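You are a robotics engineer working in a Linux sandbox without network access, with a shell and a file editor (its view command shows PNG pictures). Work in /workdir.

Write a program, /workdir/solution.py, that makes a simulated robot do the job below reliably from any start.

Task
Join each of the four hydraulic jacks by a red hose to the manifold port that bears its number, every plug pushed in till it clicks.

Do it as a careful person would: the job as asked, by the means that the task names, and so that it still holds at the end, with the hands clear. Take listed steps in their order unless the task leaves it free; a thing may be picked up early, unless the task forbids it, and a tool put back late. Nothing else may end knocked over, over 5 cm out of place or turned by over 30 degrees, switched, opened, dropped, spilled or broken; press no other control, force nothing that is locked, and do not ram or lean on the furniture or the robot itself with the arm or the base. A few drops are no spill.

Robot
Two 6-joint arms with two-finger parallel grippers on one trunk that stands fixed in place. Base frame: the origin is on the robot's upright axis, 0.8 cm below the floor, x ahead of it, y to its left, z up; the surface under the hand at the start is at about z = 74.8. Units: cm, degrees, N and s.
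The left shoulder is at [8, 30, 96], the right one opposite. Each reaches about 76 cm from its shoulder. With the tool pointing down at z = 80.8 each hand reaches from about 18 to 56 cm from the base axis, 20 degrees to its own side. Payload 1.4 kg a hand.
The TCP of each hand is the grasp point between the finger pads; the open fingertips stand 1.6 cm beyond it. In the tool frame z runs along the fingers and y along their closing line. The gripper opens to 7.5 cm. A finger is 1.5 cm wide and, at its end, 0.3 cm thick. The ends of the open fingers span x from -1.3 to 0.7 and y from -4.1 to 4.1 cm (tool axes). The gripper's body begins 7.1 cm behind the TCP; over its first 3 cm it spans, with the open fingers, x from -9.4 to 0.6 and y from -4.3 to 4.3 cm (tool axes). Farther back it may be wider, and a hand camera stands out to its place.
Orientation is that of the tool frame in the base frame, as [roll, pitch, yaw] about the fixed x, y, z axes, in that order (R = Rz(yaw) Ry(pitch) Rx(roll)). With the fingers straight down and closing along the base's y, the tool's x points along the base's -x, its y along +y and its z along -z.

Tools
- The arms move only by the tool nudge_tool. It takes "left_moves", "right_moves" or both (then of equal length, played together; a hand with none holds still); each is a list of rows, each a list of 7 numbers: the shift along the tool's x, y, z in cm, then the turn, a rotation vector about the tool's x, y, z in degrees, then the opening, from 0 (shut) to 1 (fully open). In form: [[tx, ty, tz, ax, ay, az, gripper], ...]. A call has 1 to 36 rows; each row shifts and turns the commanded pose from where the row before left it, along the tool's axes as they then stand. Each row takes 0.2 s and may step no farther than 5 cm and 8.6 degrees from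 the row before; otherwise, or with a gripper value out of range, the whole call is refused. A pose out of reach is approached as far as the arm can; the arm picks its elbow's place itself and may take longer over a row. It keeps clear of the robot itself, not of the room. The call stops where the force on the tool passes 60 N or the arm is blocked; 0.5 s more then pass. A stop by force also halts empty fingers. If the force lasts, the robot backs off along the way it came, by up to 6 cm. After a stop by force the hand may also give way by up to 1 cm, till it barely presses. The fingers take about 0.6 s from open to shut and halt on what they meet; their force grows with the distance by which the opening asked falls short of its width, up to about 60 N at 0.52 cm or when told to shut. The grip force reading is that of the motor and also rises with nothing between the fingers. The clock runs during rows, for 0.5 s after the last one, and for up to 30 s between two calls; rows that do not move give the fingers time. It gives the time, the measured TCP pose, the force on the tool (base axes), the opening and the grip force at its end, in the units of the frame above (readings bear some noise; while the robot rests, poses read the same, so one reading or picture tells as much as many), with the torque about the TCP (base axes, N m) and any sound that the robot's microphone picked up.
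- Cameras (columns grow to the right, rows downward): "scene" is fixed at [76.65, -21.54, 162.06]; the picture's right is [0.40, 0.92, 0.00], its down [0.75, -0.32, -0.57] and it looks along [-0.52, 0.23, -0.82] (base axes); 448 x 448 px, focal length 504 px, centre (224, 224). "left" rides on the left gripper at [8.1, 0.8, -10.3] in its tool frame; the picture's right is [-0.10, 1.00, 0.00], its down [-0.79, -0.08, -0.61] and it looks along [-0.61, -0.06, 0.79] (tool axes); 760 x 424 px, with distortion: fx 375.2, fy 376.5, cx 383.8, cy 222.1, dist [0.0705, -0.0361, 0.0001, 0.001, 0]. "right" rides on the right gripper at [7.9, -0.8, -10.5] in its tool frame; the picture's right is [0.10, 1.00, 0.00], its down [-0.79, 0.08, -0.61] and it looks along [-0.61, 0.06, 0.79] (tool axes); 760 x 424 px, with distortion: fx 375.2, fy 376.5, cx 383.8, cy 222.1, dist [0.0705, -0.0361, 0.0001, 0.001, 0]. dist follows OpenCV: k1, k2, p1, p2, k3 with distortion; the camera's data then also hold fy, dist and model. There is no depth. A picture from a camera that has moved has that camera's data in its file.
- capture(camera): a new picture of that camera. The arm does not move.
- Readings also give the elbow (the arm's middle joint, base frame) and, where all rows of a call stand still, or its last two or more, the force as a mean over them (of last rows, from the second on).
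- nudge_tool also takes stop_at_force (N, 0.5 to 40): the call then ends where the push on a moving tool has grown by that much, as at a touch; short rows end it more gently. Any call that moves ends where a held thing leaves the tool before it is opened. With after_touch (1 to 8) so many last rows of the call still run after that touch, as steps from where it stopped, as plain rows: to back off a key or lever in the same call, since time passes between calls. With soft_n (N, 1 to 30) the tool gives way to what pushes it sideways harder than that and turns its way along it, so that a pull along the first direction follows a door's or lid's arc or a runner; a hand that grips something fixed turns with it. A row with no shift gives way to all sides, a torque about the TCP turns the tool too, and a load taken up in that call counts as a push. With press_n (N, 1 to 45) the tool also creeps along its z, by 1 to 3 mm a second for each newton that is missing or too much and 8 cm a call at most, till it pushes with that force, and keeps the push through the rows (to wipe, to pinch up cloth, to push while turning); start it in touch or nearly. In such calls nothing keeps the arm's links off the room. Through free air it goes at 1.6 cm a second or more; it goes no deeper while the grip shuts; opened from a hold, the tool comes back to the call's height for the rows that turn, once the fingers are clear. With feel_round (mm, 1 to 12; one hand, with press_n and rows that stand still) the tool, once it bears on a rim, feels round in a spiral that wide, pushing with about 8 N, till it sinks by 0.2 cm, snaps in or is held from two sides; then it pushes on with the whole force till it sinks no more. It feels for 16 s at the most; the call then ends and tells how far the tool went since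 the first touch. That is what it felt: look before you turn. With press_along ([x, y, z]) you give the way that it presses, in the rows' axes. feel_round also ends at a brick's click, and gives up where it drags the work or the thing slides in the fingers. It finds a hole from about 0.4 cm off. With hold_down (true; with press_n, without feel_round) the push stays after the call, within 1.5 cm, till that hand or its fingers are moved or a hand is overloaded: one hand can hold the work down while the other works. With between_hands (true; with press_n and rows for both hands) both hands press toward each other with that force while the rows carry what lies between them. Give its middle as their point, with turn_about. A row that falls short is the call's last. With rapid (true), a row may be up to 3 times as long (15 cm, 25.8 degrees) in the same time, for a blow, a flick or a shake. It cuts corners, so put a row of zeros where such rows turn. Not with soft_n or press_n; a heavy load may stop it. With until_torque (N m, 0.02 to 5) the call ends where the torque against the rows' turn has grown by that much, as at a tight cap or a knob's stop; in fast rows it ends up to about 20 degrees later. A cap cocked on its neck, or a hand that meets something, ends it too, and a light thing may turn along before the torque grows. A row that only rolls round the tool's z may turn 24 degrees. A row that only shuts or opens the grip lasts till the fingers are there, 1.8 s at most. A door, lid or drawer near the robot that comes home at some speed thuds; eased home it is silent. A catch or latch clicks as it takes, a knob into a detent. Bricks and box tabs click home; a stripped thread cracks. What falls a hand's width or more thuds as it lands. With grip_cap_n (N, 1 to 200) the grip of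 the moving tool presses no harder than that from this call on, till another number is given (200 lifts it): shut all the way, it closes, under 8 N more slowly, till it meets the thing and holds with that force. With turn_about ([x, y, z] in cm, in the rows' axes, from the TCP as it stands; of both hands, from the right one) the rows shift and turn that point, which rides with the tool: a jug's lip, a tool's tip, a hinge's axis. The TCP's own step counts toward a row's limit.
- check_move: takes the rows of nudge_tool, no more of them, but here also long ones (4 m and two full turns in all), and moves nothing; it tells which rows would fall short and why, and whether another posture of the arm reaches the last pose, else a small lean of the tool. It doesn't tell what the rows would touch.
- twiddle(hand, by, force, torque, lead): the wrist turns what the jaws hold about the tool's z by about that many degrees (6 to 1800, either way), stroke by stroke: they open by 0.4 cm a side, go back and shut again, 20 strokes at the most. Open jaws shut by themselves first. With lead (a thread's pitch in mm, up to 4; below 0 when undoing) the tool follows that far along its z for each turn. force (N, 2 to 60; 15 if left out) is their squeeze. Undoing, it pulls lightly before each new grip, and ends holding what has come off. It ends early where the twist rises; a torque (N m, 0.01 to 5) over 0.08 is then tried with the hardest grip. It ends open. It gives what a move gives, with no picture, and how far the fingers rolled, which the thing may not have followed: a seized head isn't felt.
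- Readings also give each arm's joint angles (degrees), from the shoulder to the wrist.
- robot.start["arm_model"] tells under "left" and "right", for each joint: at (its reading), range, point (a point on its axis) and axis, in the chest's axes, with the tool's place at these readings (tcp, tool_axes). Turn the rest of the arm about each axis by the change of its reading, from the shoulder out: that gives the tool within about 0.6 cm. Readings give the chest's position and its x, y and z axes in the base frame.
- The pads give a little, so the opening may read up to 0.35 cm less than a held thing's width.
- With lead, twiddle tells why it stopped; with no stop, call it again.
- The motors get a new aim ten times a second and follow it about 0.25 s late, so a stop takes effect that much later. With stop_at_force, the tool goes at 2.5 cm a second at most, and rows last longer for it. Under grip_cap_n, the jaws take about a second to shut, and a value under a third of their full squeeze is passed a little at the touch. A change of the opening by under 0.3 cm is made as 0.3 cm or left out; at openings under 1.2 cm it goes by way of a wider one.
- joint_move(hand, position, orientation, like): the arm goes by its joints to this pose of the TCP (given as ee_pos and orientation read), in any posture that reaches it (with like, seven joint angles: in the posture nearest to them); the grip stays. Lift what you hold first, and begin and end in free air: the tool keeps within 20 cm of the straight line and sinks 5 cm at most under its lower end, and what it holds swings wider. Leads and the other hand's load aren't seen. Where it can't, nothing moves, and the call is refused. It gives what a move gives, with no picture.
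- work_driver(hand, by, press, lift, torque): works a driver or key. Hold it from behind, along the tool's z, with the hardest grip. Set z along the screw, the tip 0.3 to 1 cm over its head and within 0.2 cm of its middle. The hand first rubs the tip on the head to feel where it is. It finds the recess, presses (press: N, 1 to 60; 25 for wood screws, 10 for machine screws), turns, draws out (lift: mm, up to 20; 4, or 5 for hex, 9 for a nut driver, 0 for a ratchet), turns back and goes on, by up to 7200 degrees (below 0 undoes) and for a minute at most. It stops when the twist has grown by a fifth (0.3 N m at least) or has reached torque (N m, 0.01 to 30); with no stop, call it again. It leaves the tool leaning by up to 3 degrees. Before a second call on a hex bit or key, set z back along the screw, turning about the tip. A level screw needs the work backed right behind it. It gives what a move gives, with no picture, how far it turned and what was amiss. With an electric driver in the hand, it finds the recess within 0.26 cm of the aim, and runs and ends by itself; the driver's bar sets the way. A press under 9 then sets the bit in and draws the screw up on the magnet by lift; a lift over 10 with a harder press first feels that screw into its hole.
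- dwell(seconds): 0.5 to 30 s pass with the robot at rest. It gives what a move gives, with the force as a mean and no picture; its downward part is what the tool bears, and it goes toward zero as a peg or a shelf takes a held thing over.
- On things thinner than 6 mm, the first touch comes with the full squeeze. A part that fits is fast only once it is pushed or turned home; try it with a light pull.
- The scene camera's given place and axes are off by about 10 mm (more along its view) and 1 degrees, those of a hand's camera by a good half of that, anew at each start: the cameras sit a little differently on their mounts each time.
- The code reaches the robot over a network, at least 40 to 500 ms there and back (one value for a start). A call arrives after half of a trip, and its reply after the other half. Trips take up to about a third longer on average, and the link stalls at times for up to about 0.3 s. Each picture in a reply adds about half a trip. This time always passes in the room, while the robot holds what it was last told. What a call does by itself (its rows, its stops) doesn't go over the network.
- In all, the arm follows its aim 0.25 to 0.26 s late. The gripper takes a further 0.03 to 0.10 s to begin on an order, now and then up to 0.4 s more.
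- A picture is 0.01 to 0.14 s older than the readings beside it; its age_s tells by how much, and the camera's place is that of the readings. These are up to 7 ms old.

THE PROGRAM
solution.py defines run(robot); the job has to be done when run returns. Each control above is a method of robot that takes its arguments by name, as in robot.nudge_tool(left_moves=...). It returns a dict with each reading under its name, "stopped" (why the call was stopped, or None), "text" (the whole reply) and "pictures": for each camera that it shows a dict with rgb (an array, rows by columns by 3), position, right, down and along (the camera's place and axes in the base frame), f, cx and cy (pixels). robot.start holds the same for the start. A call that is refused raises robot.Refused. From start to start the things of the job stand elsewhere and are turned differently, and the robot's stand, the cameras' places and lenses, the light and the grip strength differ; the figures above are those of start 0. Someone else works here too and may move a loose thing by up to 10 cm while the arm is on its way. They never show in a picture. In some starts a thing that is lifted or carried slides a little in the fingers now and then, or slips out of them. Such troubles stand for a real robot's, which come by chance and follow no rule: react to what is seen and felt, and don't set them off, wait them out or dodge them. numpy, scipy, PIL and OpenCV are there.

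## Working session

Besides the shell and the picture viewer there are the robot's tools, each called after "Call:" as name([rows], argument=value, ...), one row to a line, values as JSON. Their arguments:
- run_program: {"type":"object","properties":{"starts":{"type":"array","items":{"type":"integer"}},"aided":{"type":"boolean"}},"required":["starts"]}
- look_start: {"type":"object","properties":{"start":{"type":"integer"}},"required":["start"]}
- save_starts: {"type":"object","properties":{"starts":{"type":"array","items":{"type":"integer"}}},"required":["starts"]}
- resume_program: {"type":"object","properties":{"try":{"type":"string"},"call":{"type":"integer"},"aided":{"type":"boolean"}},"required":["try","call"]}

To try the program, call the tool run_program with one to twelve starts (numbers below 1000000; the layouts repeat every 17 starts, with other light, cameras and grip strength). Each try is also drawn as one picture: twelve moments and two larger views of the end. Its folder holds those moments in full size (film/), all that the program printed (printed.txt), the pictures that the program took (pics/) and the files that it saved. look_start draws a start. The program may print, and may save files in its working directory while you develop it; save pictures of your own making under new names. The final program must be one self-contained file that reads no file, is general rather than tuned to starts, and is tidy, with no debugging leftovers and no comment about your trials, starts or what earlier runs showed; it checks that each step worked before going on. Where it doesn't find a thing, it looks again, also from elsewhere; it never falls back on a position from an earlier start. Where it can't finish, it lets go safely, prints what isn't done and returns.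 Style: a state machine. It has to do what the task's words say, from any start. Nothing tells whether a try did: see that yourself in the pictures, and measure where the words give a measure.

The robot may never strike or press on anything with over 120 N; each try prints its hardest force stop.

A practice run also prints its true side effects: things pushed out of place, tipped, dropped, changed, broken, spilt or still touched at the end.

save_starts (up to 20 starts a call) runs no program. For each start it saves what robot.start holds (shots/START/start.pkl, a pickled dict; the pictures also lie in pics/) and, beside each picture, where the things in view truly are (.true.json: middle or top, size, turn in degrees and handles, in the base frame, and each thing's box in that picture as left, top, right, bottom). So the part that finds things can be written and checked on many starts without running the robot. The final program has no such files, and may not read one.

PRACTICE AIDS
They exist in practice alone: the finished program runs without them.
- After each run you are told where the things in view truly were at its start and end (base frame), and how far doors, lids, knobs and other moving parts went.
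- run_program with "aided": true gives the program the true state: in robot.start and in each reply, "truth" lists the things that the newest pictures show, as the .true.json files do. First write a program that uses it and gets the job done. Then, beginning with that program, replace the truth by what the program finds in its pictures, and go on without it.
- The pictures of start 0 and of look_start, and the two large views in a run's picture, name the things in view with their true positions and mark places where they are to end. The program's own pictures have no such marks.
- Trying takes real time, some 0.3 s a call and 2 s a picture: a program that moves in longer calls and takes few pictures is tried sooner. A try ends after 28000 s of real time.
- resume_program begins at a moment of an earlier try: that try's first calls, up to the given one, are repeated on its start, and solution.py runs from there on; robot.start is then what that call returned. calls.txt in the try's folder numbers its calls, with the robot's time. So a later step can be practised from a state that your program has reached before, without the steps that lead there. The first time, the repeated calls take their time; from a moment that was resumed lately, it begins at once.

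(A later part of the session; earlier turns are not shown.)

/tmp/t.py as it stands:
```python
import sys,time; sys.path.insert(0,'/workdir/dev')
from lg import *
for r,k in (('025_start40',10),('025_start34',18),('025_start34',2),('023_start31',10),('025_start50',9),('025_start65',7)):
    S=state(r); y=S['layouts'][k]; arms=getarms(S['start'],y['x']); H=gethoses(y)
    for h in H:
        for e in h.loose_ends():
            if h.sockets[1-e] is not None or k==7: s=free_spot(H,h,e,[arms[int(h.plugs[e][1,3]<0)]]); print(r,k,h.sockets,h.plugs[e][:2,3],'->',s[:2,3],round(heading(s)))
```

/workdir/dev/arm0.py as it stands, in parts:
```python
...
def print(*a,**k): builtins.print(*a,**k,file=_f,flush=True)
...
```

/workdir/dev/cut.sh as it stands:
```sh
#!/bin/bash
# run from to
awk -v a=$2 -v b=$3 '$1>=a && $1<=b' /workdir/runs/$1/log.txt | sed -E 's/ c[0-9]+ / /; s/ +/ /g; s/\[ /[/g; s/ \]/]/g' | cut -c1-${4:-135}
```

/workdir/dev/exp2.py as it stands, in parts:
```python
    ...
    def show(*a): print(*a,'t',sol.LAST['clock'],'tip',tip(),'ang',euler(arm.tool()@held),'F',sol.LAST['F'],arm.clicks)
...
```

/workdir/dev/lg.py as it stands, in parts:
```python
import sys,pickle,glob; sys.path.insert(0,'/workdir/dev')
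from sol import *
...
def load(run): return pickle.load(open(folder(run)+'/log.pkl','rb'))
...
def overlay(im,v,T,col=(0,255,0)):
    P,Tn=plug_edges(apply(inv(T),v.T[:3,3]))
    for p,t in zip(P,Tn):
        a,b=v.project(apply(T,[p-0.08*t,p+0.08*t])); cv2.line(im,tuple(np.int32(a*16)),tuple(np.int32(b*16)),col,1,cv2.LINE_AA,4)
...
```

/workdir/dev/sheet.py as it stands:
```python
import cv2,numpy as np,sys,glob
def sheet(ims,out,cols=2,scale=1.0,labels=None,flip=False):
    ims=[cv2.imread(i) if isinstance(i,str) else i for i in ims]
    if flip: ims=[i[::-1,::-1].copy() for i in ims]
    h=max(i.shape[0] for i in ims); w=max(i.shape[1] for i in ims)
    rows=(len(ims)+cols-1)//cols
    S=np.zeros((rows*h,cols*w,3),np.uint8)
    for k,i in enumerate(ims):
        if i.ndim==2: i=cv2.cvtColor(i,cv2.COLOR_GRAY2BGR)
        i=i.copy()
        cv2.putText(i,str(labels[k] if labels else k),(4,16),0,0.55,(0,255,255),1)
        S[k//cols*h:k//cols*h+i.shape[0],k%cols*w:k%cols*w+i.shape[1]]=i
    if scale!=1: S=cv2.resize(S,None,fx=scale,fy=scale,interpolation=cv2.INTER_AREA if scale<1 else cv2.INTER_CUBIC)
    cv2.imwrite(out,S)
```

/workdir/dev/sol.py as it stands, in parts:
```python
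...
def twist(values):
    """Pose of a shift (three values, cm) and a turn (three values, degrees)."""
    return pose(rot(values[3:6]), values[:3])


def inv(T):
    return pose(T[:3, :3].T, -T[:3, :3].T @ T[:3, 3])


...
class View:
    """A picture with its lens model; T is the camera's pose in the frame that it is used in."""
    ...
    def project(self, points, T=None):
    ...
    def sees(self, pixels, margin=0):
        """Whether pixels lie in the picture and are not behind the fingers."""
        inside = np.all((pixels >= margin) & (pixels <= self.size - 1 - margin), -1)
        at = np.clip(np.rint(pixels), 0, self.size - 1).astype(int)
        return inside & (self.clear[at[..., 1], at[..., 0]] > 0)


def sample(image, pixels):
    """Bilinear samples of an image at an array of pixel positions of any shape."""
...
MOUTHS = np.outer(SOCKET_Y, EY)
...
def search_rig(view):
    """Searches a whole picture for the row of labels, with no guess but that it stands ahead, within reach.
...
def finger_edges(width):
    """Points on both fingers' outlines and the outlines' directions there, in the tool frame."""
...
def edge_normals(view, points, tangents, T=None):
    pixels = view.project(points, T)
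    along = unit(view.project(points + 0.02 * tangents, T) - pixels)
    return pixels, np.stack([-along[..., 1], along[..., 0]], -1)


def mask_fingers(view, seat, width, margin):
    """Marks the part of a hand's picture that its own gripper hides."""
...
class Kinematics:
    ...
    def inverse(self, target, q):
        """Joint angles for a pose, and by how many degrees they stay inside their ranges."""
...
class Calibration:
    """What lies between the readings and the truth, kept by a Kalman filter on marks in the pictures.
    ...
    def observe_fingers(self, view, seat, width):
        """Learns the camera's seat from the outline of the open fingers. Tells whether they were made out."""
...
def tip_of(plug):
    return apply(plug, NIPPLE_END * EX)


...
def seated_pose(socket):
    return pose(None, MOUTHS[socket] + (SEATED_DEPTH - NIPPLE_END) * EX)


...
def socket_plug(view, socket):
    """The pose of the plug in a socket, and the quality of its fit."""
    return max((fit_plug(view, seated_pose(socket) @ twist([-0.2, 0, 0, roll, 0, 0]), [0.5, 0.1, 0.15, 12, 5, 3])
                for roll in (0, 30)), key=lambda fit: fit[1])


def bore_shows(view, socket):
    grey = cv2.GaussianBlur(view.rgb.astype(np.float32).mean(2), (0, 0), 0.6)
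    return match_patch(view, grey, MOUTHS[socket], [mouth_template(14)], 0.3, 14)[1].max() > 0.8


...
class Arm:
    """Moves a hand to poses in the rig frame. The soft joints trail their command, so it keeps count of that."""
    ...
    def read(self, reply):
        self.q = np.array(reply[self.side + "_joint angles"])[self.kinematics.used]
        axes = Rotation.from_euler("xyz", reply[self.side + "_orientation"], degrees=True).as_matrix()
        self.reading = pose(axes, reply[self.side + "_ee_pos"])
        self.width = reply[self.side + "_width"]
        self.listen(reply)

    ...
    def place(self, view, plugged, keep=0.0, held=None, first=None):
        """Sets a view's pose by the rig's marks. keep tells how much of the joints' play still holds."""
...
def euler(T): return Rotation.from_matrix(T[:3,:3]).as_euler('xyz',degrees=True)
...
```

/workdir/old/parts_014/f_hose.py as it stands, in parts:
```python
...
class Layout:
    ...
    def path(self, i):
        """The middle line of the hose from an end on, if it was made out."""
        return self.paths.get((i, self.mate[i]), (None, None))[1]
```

```bash
cd /workdir && cat > dev/t_rep2.py <<'EOF'
import sys; sys.path.insert(0,'/workdir/dev')
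from lg import *
import json,os
from PIL import Image
start=pickle.load(open('/workdir/shots/112/start.pkl','rb'))
class R: pass
r=R(); r.start=start; arm=Arm(r,'left')
fs=sorted((int(os.path.basename(f).split('_')[0]),f) for f in glob.glob('/workdir/runs/029_start112/pics/*_left.json'))
def get(f,w):
    d=json.load(open(f)); d['rgb']=np.array(Image.open(f[:-5]+'.png').convert('RGB'))
    v=View(d); arm.reading=v.given@inv(arm.seat); arm.q,room=arm.kinematics.inverse(arm.reading,arm.kinematics.home); v.q=arm.q
    seat=arm.seat@twist(arm.calibration.x[Calibration.SEAT]); best=None
    g=np.log(v.rgb.mean(2).astype(np.float32)+20)
    def sc(w):
        p,n=edge_normals(v,*finger_edges(w),seat); return (sample(g,p+4*n)-sample(g,p-4*n)).mean()
    arm.width=w if w is not None else max((0,1.9,2.4,3.15,3.45,3.8,7.5),key=sc)
    mask_fingers(v,seat,arm.width,2); return v
v=get(fs[1][1],7.5); print(arm.calibration.observe_fingers(v,arm.seat,7.49))
for k,(n,f) in enumerate(fs[2:]):
    if n>700: break
    v=get(f,None); arm.place(v,{0} if n>120 else set(),0.0,None,first=search_rig(v) if k<3 else None)
    if n>122 and v.sees(v.project(MOUTHS[0][None]))[0]:
        T,q=socket_plug(v,0); d=np.linalg.norm(v.T[:3,3]-MOUTHS[0])
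        if q>0.55 and (d<24 or n<400): print(n,v.marks_seen,'w%.1f d%.0f q %.2f'%(arm.width,d,q),tip_of(T)-MOUTHS[0],euler(T).round(),bore_shows(v,0))
EOF
python dev/t_rep2.py
```

```text
True
124 4 w1.9 d16 q 0.88 [ 1.07 -0.    0.01] [57.  2. -1.] False
126 4 w1.9 d16 q 0.86 [ 1.22  0.03 -0.02] [-1.  1. -0.] False
129 4 w1.9 d15 q 0.85 [1.33 0.02 0.04] [ 1.  1. -0.] False
131 4 w1.9 d15 q 0.92 [1.31 0.01 0.03] [61.  0. -0.] False
133 4 w1.9 d16 q 0.90 [1.22 0.11 0.01] [1. 2. 0.] False
139 9 w7.5 d49 q 0.82 [ 1.35 -0.21  0.26] [11. -6. -3.] False
141 5 w0.0 d49 q 0.85 [ 1.36 -0.23  0.23] [10. -6. -3.] False
190 4 w0.0 d49 q 0.85 [ 1.32 -0.2   0.25] [11. -6. -3.] False
192 9 w7.5 d49 q 0.84 [ 1.3  -0.24  0.31] [11. -6. -3.] False
218 9 w7.5 d49 q 0.84 [ 1.39 -0.2   0.26] [11. -6. -3.] False
220 4 w0.0 d50 q 0.87 [ 1.34 -0.2   0.26] [11. -6. -3.] False
224 6 w3.1 d43 q 0.64 [1.43 0.   0.1 ] [18. -2. -1.] False
266 8 w7.5 d49 q 0.85 [ 1.34 -0.22  0.3 ] [11. -7. -3.] False
268 4 w0.0 d50 q 0.88 [ 1.3  -0.21  0.27] [11. -6. -3.] False
278 8 w3.1 d18 q 0.93 [ 0.92 -0.1  -0.02] [11. -0.  0.] False
281 7 w3.1 d17 q 0.90 [ 1.23 -0.08  0.02] [11. -2. -0.] False
283 8 w3.1 d17 q 0.83 [ 1.08 -0.11  0.03] [11. -1. -0.] False
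285 8 w3.1 d17 q 0.83 [ 1.14 -0.09  0.02] [11. -1. -0.] False
290 8 w1.9 d19 q 0.91 [ 1.21 -0.06 -0.04] [11. -0.  0.] False
346 7 w7.5 d49 q 0.88 [ 1.4  -0.15  0.22] [11. -6. -2.] False
349 5 w0.0 d50 q 0.85 [ 1.35 -0.09  0.16] [11. -4. -1.] False
352 6 w3.1 d19 q 0.93 [1.13 0.14 0.09] [12. -1.  3.] False
354 4 w3.1 d18 q 0.94 [1.16 0.03 0.18] [11. -2.  2.] False
356 4 w3.1 d18 q 0.89 [1.1  0.03 0.19] [11. -2.  2.] False
365 7 w7.5 d52 q 0.79 [ 1.41 -0.16  0.18] [30. -5. -2.] False
367 6 w0.0 d52 q 0.83 [ 1.38 -0.28  0.12] [ 4. -4. -4.] False
374 6 w2.4 d24 q 0.87 [1.28 0.08 0.3 ] [29. -6.  2.] False
382 7 w7.5 d53 q 0.80 [ 1.36 -0.15  0.21] [28. -5. -2.] False
384 6 w0.0 d53 q 0.83 [ 1.36 -0.16  0.19] [28. -5. -2.] False
388 3 w3.5 d19 q 0.87 [1.04 0.03 0.18] [28. -2.  1.] False
390 3 w3.5 d18 q 0.90 [ 1.15 -0.02  0.21] [28. -3.  1.] False
398 5 w7.5 d49 q 0.90 [ 1.39 -0.22  0.27] [10. -7. -3.] False
542 3 w3.1 d22 q 0.89 [ 1.45  0.05 -0.05] [11. -1.  1.] False
544 3 w3.1 d20 q 0.89 [ 1.59  0.1  -0.01] [12. -2. -0.] False
549 3 w1.9 d21 q 0.86 [ 1.59  0.09 -0.07] [11. -1.  0.] False
551 7 w1.9 d22 q 1.00 [ 1.49  0.   -0.05] [11. -1. -0.] False
553 7 w1.9 d21 q 0.90 [ 1.37  0.03 -0.01] [12. -1.  1.] False
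555 6 w1.9 d20 q 0.86 [1.45 0.06 0.04] [13. -2.  1.] False
558 6 w1.9 d19 q 0.90 [ 1.63  0.1  -0.07] [11. -1.  0.] False
560 6 w1.9 d19 q 0.89 [ 1.66  0.12 -0.07] [11. -1.  0.] False
562 6 w1.9 d18 q 0.89 [ 1.7   0.14 -0.04] [13. -2.  0.] False
564 6 w1.9 d19 q 0.92 [ 1.63  0.11 -0.05] [12. -2.  0.] False
566 6 w1.9 d19 q 0.95 [ 1.57  0.07 -0.05] [11. -2. -0.] False
568 6 w1.9 d18 q 0.95 [ 1.6   0.08 -0.05] [12. -2. -0.] False
570 6 w1.9 d18 q 0.95 [ 1.56  0.07 -0.03] [12. -2.  0.] False
572 5 w1.9 d18 q 0.98 [ 1.58  0.08 -0.04] [12. -2. -0.] False
577 6 w3.5 d22 q 0.89 [ 1.36 -0.04  0.12] [11. -3.  0.] False
629 4 w3.1 d18 q 0.84 [0.98 0.02 0.15] [10. -1.  2.] False
631 3 w3.1 d18 q 0.95 [1.13 0.08 0.13] [10. -1.  3.] False
644 3 w2.4 d22 q 0.59 [ 0.51 -0.02  0.03] [-33.   2.   2.] False
647 4 w2.4 d24 q 0.85 [1.27 0.05 0.29] [29. -5.  2.] False
665 4 w3.1 d19 q 0.89 [1.18 0.06 0.1 ] [30.  0.  2.] False
667 3 w3.1 d18 q 0.84 [1.18 0.02 0.09] [-26.  -0.   2.] False
680 6 w3.5 d19 q 0.89 [1.24 0.11 0.12] [28. -3.  3.] False
682 4 w3.5 d17 q 0.89 [1.16 0.1  0.18] [28. -3.  3.] False
696 1 w2.4 d22 q 0.61 [ 1.09  0.19 -0.03] [-31.  -1.   4.] False
699 4 w2.4 d24 q 0.85 [1.14 0.03 0.23] [31. -5.  2.] False
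```

```bash
cd /workdir && sed -e 's/if n>700: break/if n>138: break/; s/if q>0.55 and (d<24 or n<400):/if n>131:/' dev/t_rep2.py > /tmp/t.py && cat >> /tmp/t.py <<'EOF'
im=v.rgb[...,::-1].copy(); im2=im.copy(); overlay(im2,v,T); overlay(im2,v,seated_pose(0),(255,0,0))
for p in v.marks[1]: cv2.circle(im2,tuple(np.int32(p)),4,(255,255,0),1)
print(v.marks[0],v.marks[2])
cv2.imwrite('/workdir/v/show.png',np.hstack([im[::-1,::-1],im2[::-1,::-1]]))
EOF
python /tmp/t.py; grep -h " seated " runs/02[358]_*/log.txt runs/03[02]_*/log.txt | sed -E 's/\[ */[/g' | awk '{gsub(/\[/,"",$9); print $5,$7,$9}' > /tmp/seat.txt; python - <<'EOF'
import numpy as np
a=np.loadtxt('/tmp/seat.txt'); print(len(a))
for s in range(8):
    b=a[(a[:,0]==s)]; g=b[b[:,1]>0.65]; print(s,len(b),'lowq',len(b)-len(g),np.percentile(g[:,2],[0,2,10,50,90,100]).round(2))
EOF
```

```text
True
133 4 w1.9 d16 q 0.90 [1.22 0.11 0.01] [1. 2. 0.] False
[[ 1.74 25.    2.79]
 [ 1.74 16.    2.79]
 [ 0.   16.    0.  ]
 [ 3.23  6.9   2.96]] [0.36 0.19 0.22 0.04]
897
0 115 lowq 0 [1.42 1.45 1.52 1.6  1.71 1.78]
1 105 lowq 0 [1.49 1.52 1.57 1.65 1.72 1.78]
2 114 lowq 0 [1.48 1.5  1.53 1.61 1.67 1.72]
3 106 lowq 0 [1.33 1.39 1.48 1.56 1.63 1.67]
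4 114 lowq 0 [1.36 1.42 1.46 1.53 1.6  1.66]
5 113 lowq 0 [1.39 1.48 1.53 1.6  1.65 1.68]
6 115 lowq 0 [1.48 1.52 1.59 1.65 1.71 1.76]
7 115 lowq 0 [1.43 1.49 1.55 1.64 1.69 1.72]
```

View /workdir/v/show.png

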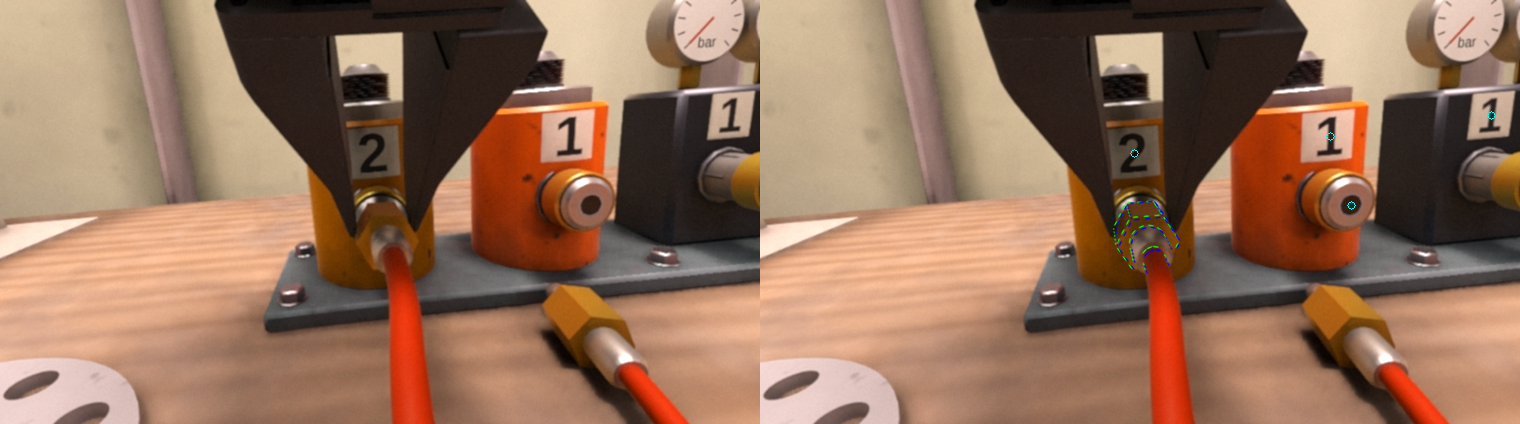

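```bash
cd /workdir && ls runs/029_start112/pics | grep png | awk -F_ '$1+0>=78 && $1+0<=146 {printf "%d ",$1}'; echo; ls runs/029_start112/pics | grep png | awk -F_ '$1+0>0 && $1+0<78' | wc -l; awk '$4=="capture"{n++} $1>=70 && $1<=140 {printf "%s:%s%s ",$1,$2,($4=="capture"?"C" n:"")}' runs/029_start112/calls.txt; echo; sed -e 's/if n>700: break/if n>138: break/; s/if n>122 and/if n>90 and/; s/T,q=socket_plug(v,0);/T,q=track_plug(v,arm.tool()@held); held=inv(arm.tool())@T;/; s/if q>0.55 and (d<24 or n<400):/if 1:/; s/^def get(f,w):/held=inv(grip_pose(pose()))@twist([-0.25,0,0,0,0,0])\ndef get(f,w):/; s/,bore_shows(v,0))/,-inv(unrolled(held))[:3,3],"tilt %.0f"%np.degrees(np.arcsin(held[2,0])))/; s/else set(),0.0,None/else set(),0.6*(n>95),held if n>90 else None/' dev/t_rep2.py > /tmp/t.py; python /tmp/t.py
```

```text
78 80 84 86 93 96 98 100 102 105 107 109 111 113 116 118 120 122 124 126 129 131 133 139 141 146 
24
70:103.8C27 71:105.2 72:105.3C28 73:107.0 74:108.0 75:109.0 76:110.6 77:112.1 78:112.2C29 79:114.4 80:114.4C30 81:116.3 82:116.3C31 83:118.0 84:118.0C32 85:119.5 86:119.5C33 87:120.9 88:121.0C34 89:122.4 90:122.4C35 91:123.6 92:123.7C36 93:125.1 94:125.1C37 95:126.3 96:126.4C38 97:127.5 98:127.6C39 99:128.8 100:128.8C40 101:130.0 102:130.1C41 103:131.3 104:131.3C42 105:132.7 106:132.8C43 107:134.2 108:134.2C44 109:135.6 110:135.7C45 111:137.7 112:137.7C46 113:139.7 114:139.8C47 115:141.3 116:142.8 117:144.6 118:146.8 119:146.8C48 120:148.7 121:148.7C49 122:160.2 123:162.5 124:164.1 125:164.2C50 126:165.6 127:165.6C51 128:167.4 129:168.3 130:169.9 131:171.5 132:171.5C52 133:174.1 134:175.3 135:175.4C53 136:177.1 137:177.2C54 138:178.4 139:178.4C55 140:179.6 
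True
96 6 w1.9 d21 q 0.83 [-2.75 -0.    2.35] [ 0. -1.  1.] [ 0.94 -0.01 -0.84] tilt 29
98 5 w1.9 d19 q 0.90 [-1.81  0.21  0.19] [ 0. -1.  1.] [ 0.91 -0.02 -0.84] tilt 29
100 5 w1.9 d18 q 0.88 [-0.78 -0.09  0.08] [-1. -0. -0.] [ 0.88 -0.01 -0.83] tilt 30
102 5 w1.9 d17 q 0.90 [-0.48 -0.09 -0.12] [-3. -0.  0.] [ 0.86 -0.01 -0.82] tilt 29
105 5 w1.9 d17 q 0.79 [-0.31 -0.13  0.05] [-3. -1.  0.] [ 0.74  0.01 -0.77] tilt 30
107 5 w1.9 d18 q 0.93 [-0.45  0.12 -0.14] [-1. -0.  1.] [ 0.9  -0.02 -0.84] tilt 29
109 5 w1.9 d17 q 0.90 [-0.33  0.04 -0.06] [-2. -0.  0.] [ 0.91 -0.01 -0.85] tilt 30
111 4 w1.9 d17 q 0.93 [0.23 0.05 0.12] [-2. -1.  1.] [ 0.9  -0.   -0.84] tilt 29
113 4 w1.9 d17 q 0.95 [0.29 0.05 0.13] [-1.  1. -0.] [ 0.87  0.   -0.83] tilt 29
116 4 w1.9 d17 q 0.95 [0.25 0.09 0.1 ] [-1. -0.  1.] [ 0.78  0.01 -0.8 ] tilt 29
118 4 w1.9 d17 q 0.90 [0.32 0.12 0.09] [ 0. -0.  1.] [ 0.79  0.02 -0.81] tilt 29
120 4 w1.9 d17 q 0.90 [0.35 0.14 0.26] [-1. -2.  1.] [ 0.75  0.03 -0.76] tilt 28
122 4 w1.9 d16 q 0.90 [1.01 0.07 0.01] [0. 2. 0.] [ 1.08 -0.01 -0.9 ] tilt 32
124 4 w1.9 d16 q 0.83 [ 1.13  0.05 -0.01] [ 0.  2. -0.] [ 1.01 -0.   -0.89] tilt 32
126 4 w1.9 d16 q 0.88 [ 1.28  0.05 -0.03] [0. 1. 0.] [ 1.   -0.01 -0.9 ] tilt 32
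129 4 w1.9 d15 q 0.90 [ 1.46 -0.    0.07] [ 1. -0. -0.] [ 0.18 -0.02 -1.26] tilt 33
131 4 w1.9 d15 q 0.92 [1.35 0.02 0.03] [ 1.  0. -0.] [ 0.12 -0.02 -1.26] tilt 34
133 4 w1.9 d16 q 0.90 [1.24 0.17 0.1 ] [2. 1. 1.] [ 0.53  0.   -1.53] tilt 39
```

```bash
cd /workdir && python - <<'EOF'
import glob,re,numpy as np
out=[]
for f in sorted(glob.glob('runs/0[23][0-9]_*/log.txt')):
    if int(f[5:8])<23: continue
    L=open(f).read().split('\n')
    for i,l in enumerate(L):
        if '== withdraw' in l:
            j=next(k for k in range(i+1,len(L)) if '== ' in L[k]); pre=[m for m in L[max(0,i-6):i] if 'held q' in m][-1:]
            d=[float(re.search(r'tip \[ *(\S+)',m).group(1)) for m in pre+L[i:j] if 'held q' in m]
            out.append((f[5:-8],d,L[j].split('== ')[1].split()[0]))
print(len(out))
for o in out:
    if o[1] and (max(o[1])>0.7 or o[1][-1]>-0.3): print(o)
EOF
grep -B6 -A1 "TUG" runs/028_*/log.txt | grep "held q\|push\|TUG" | sed -E 's/ +/ /g' | cut -c5-130; bash dev/cut.sh 032_start154 255 290 150
```

```text
57
('023_start20', [1.39, 1.43, 0.87, -3.57, -3.51], 'align')
/028_start28/log.txt- 297 c265 v95 held q 0.96 n 5 tip [ 1.42 -0.01 -0.03] ang [ 0.48 0.7 -0.12] H [ 1.09 -0.01 -0.88] tilt 29
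/028_start28/log.txt- 299 c266 v95 push 19 (28,) kept 19 click 0 trim [ 0. -0.01 -0.25]
/028_start28/log.txt- 299 c267 v96 held q 0.91 n 5 tip [ 1.51 -0.02 -0.02] ang [-0.48 0.74 0.07] H [ 1. -0.01 -0.86] tilt 29.7
/028_start28/log.txt- 300 c268 v96 push 19 (34,) kept 19 click 0 trim [ 0. -0.42 -0.35]
/028_start28/log.txt- 300 c269 v97 held q 0.93 n 5 tip [ 1.54 -0.01 -0.04] ang [-0.09 0.75 0.27] H [ 1.02 -0.01 -0.87] tilt 29
/028_start28/log.txt- 304 c271 v98 held q 0.91 n 5 tip [ 1.51 0. -0.03] ang [-0.26 1.1 0.1 ] H [ 1. -0.01 -0.86] tilt 29.5 w 2
/028_start28/log.txt: 304 c271 v98 TUG True
/028_start28/log.txt- 508 c453 v167 held q 0.91 n 3 tip [ 1.54 -0.01 -0.04] ang [4.92 0.38 0.05] H [ 0.99 0. -0.77] tilt 36.8 
/028_start28/log.txt- 509 c454 v167 push 19 (28,) kept 19 click 0 trim [ 0. 0.1 -0.54]
/028_start28/log.txt- 509 c455 v168 held q 0.89 n 3 tip [ 1.54 -0.01 -0.04] ang [ 4.74 0.69 -0.05] H [ 0.98 -0. -0.78] tilt 36
/028_start28/log.txt- 511 c456 v168 push 19 (34,) kept 19 click 0 trim [ 0. -0.29 -0.51]
/028_start28/log.txt- 511 c457 v169 held q 0.91 n 3 tip [ 1.52 -0.02 -0.04] ang [ 4.41 0.6 -0.12] H [ 0.95 -0. -0.77] tilt 36.
/028_start28/log.txt- 514 c459 v170 held q 0.91 n 3 tip [ 1.48 0.02 -0.04] ang [ 4.5 0.89 -0.35] H [ 0.97 -0. -0.78] tilt 36.6
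/028_start28/log.txt: 514 c459 v170 TUG True
 255 v46 down [-0.04 0.08 0.09]
 258 v46 lifted [0.15 0.03 0.04] 2.04
 258 v47 held q 0.91 n 6 tip [-4.08 -12.75 -0.26] ang [-8.86 -0.23 24.96] H [1.49 -0. -0.77] tilt 29.6 w 2.04
 258 v47 == carry right 4
 261 v47 carried [-0.4 -0.46 -0.19]
 261 v48 held q 0.87 n 7 tip [-2.58 -0.62 2.17] ang [28.12 -4.08 0.39] H [1.66 0. -1.18] tilt 25.2 w 1.83
 261 v48 == align right 4
 264 v49 held q 0.92 n 6 tip [-1.74 0.18 0.17] ang [29.67 -1.6 -0.17] H [1.65 -0. -1.19] tilt 23.5 w 1.83
 266 v50 held q 0.97 n 4 tip [-0.86 -0.21 0.04] ang [28.75 -1.02 -0.87] H [1.64 -0.01 -1.17] tilt 23.6 w 1.83
 267 v51 held q 0.89 n 4 tip [-0.58 0.04 0.15] ang [28.3 0.79 0.46] H [1.47 -0.01 -1.05] tilt 24.4 w 1.83
 269 v52 held q 0.97 n 5 tip [-0.39 -0.14 -0.2] ang [29.06 0.02 -0.76] H [1.49 -0.02 -1.07] tilt 24.4 w 1.83
 271 v53 held q 0.89 n 5 tip [-0.34 -0.13 0.11] ang [28.81 -2.2 -0.69] H [1.44 -0.01 -1.15] tilt 22.0 w 1.83
 272 v54 held q 0.92 n 5 tip [-0.43 0.04 0.33] ang [26.35 -1.18 -0.12] H [1.45 -0.01 -1.12] tilt 22.3 w 1.83
 274 v55 held q 0.92 n 4 tip [-0.45 -0.1 -0.04] ang [25.74 -0.75 -0.04] H [1.45 -0.01 -1.15] tilt 21.8 w 1.83
 275 v56 held q 0.86 n 4 tip [-0.31 -0.02 -0.08] ang [26.39 -0.89 0.16] H [1.48 -0. -1.17] tilt 21.7 w 1.83
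 275 v56 == recover right 4
 283 v56 down [-0.02 0.14 0.03]
 284 v56 down [0.19 -0.01 0.18]
 288 v56 SETBACK the plug was not held well
 288 v56 == survey right 4
```

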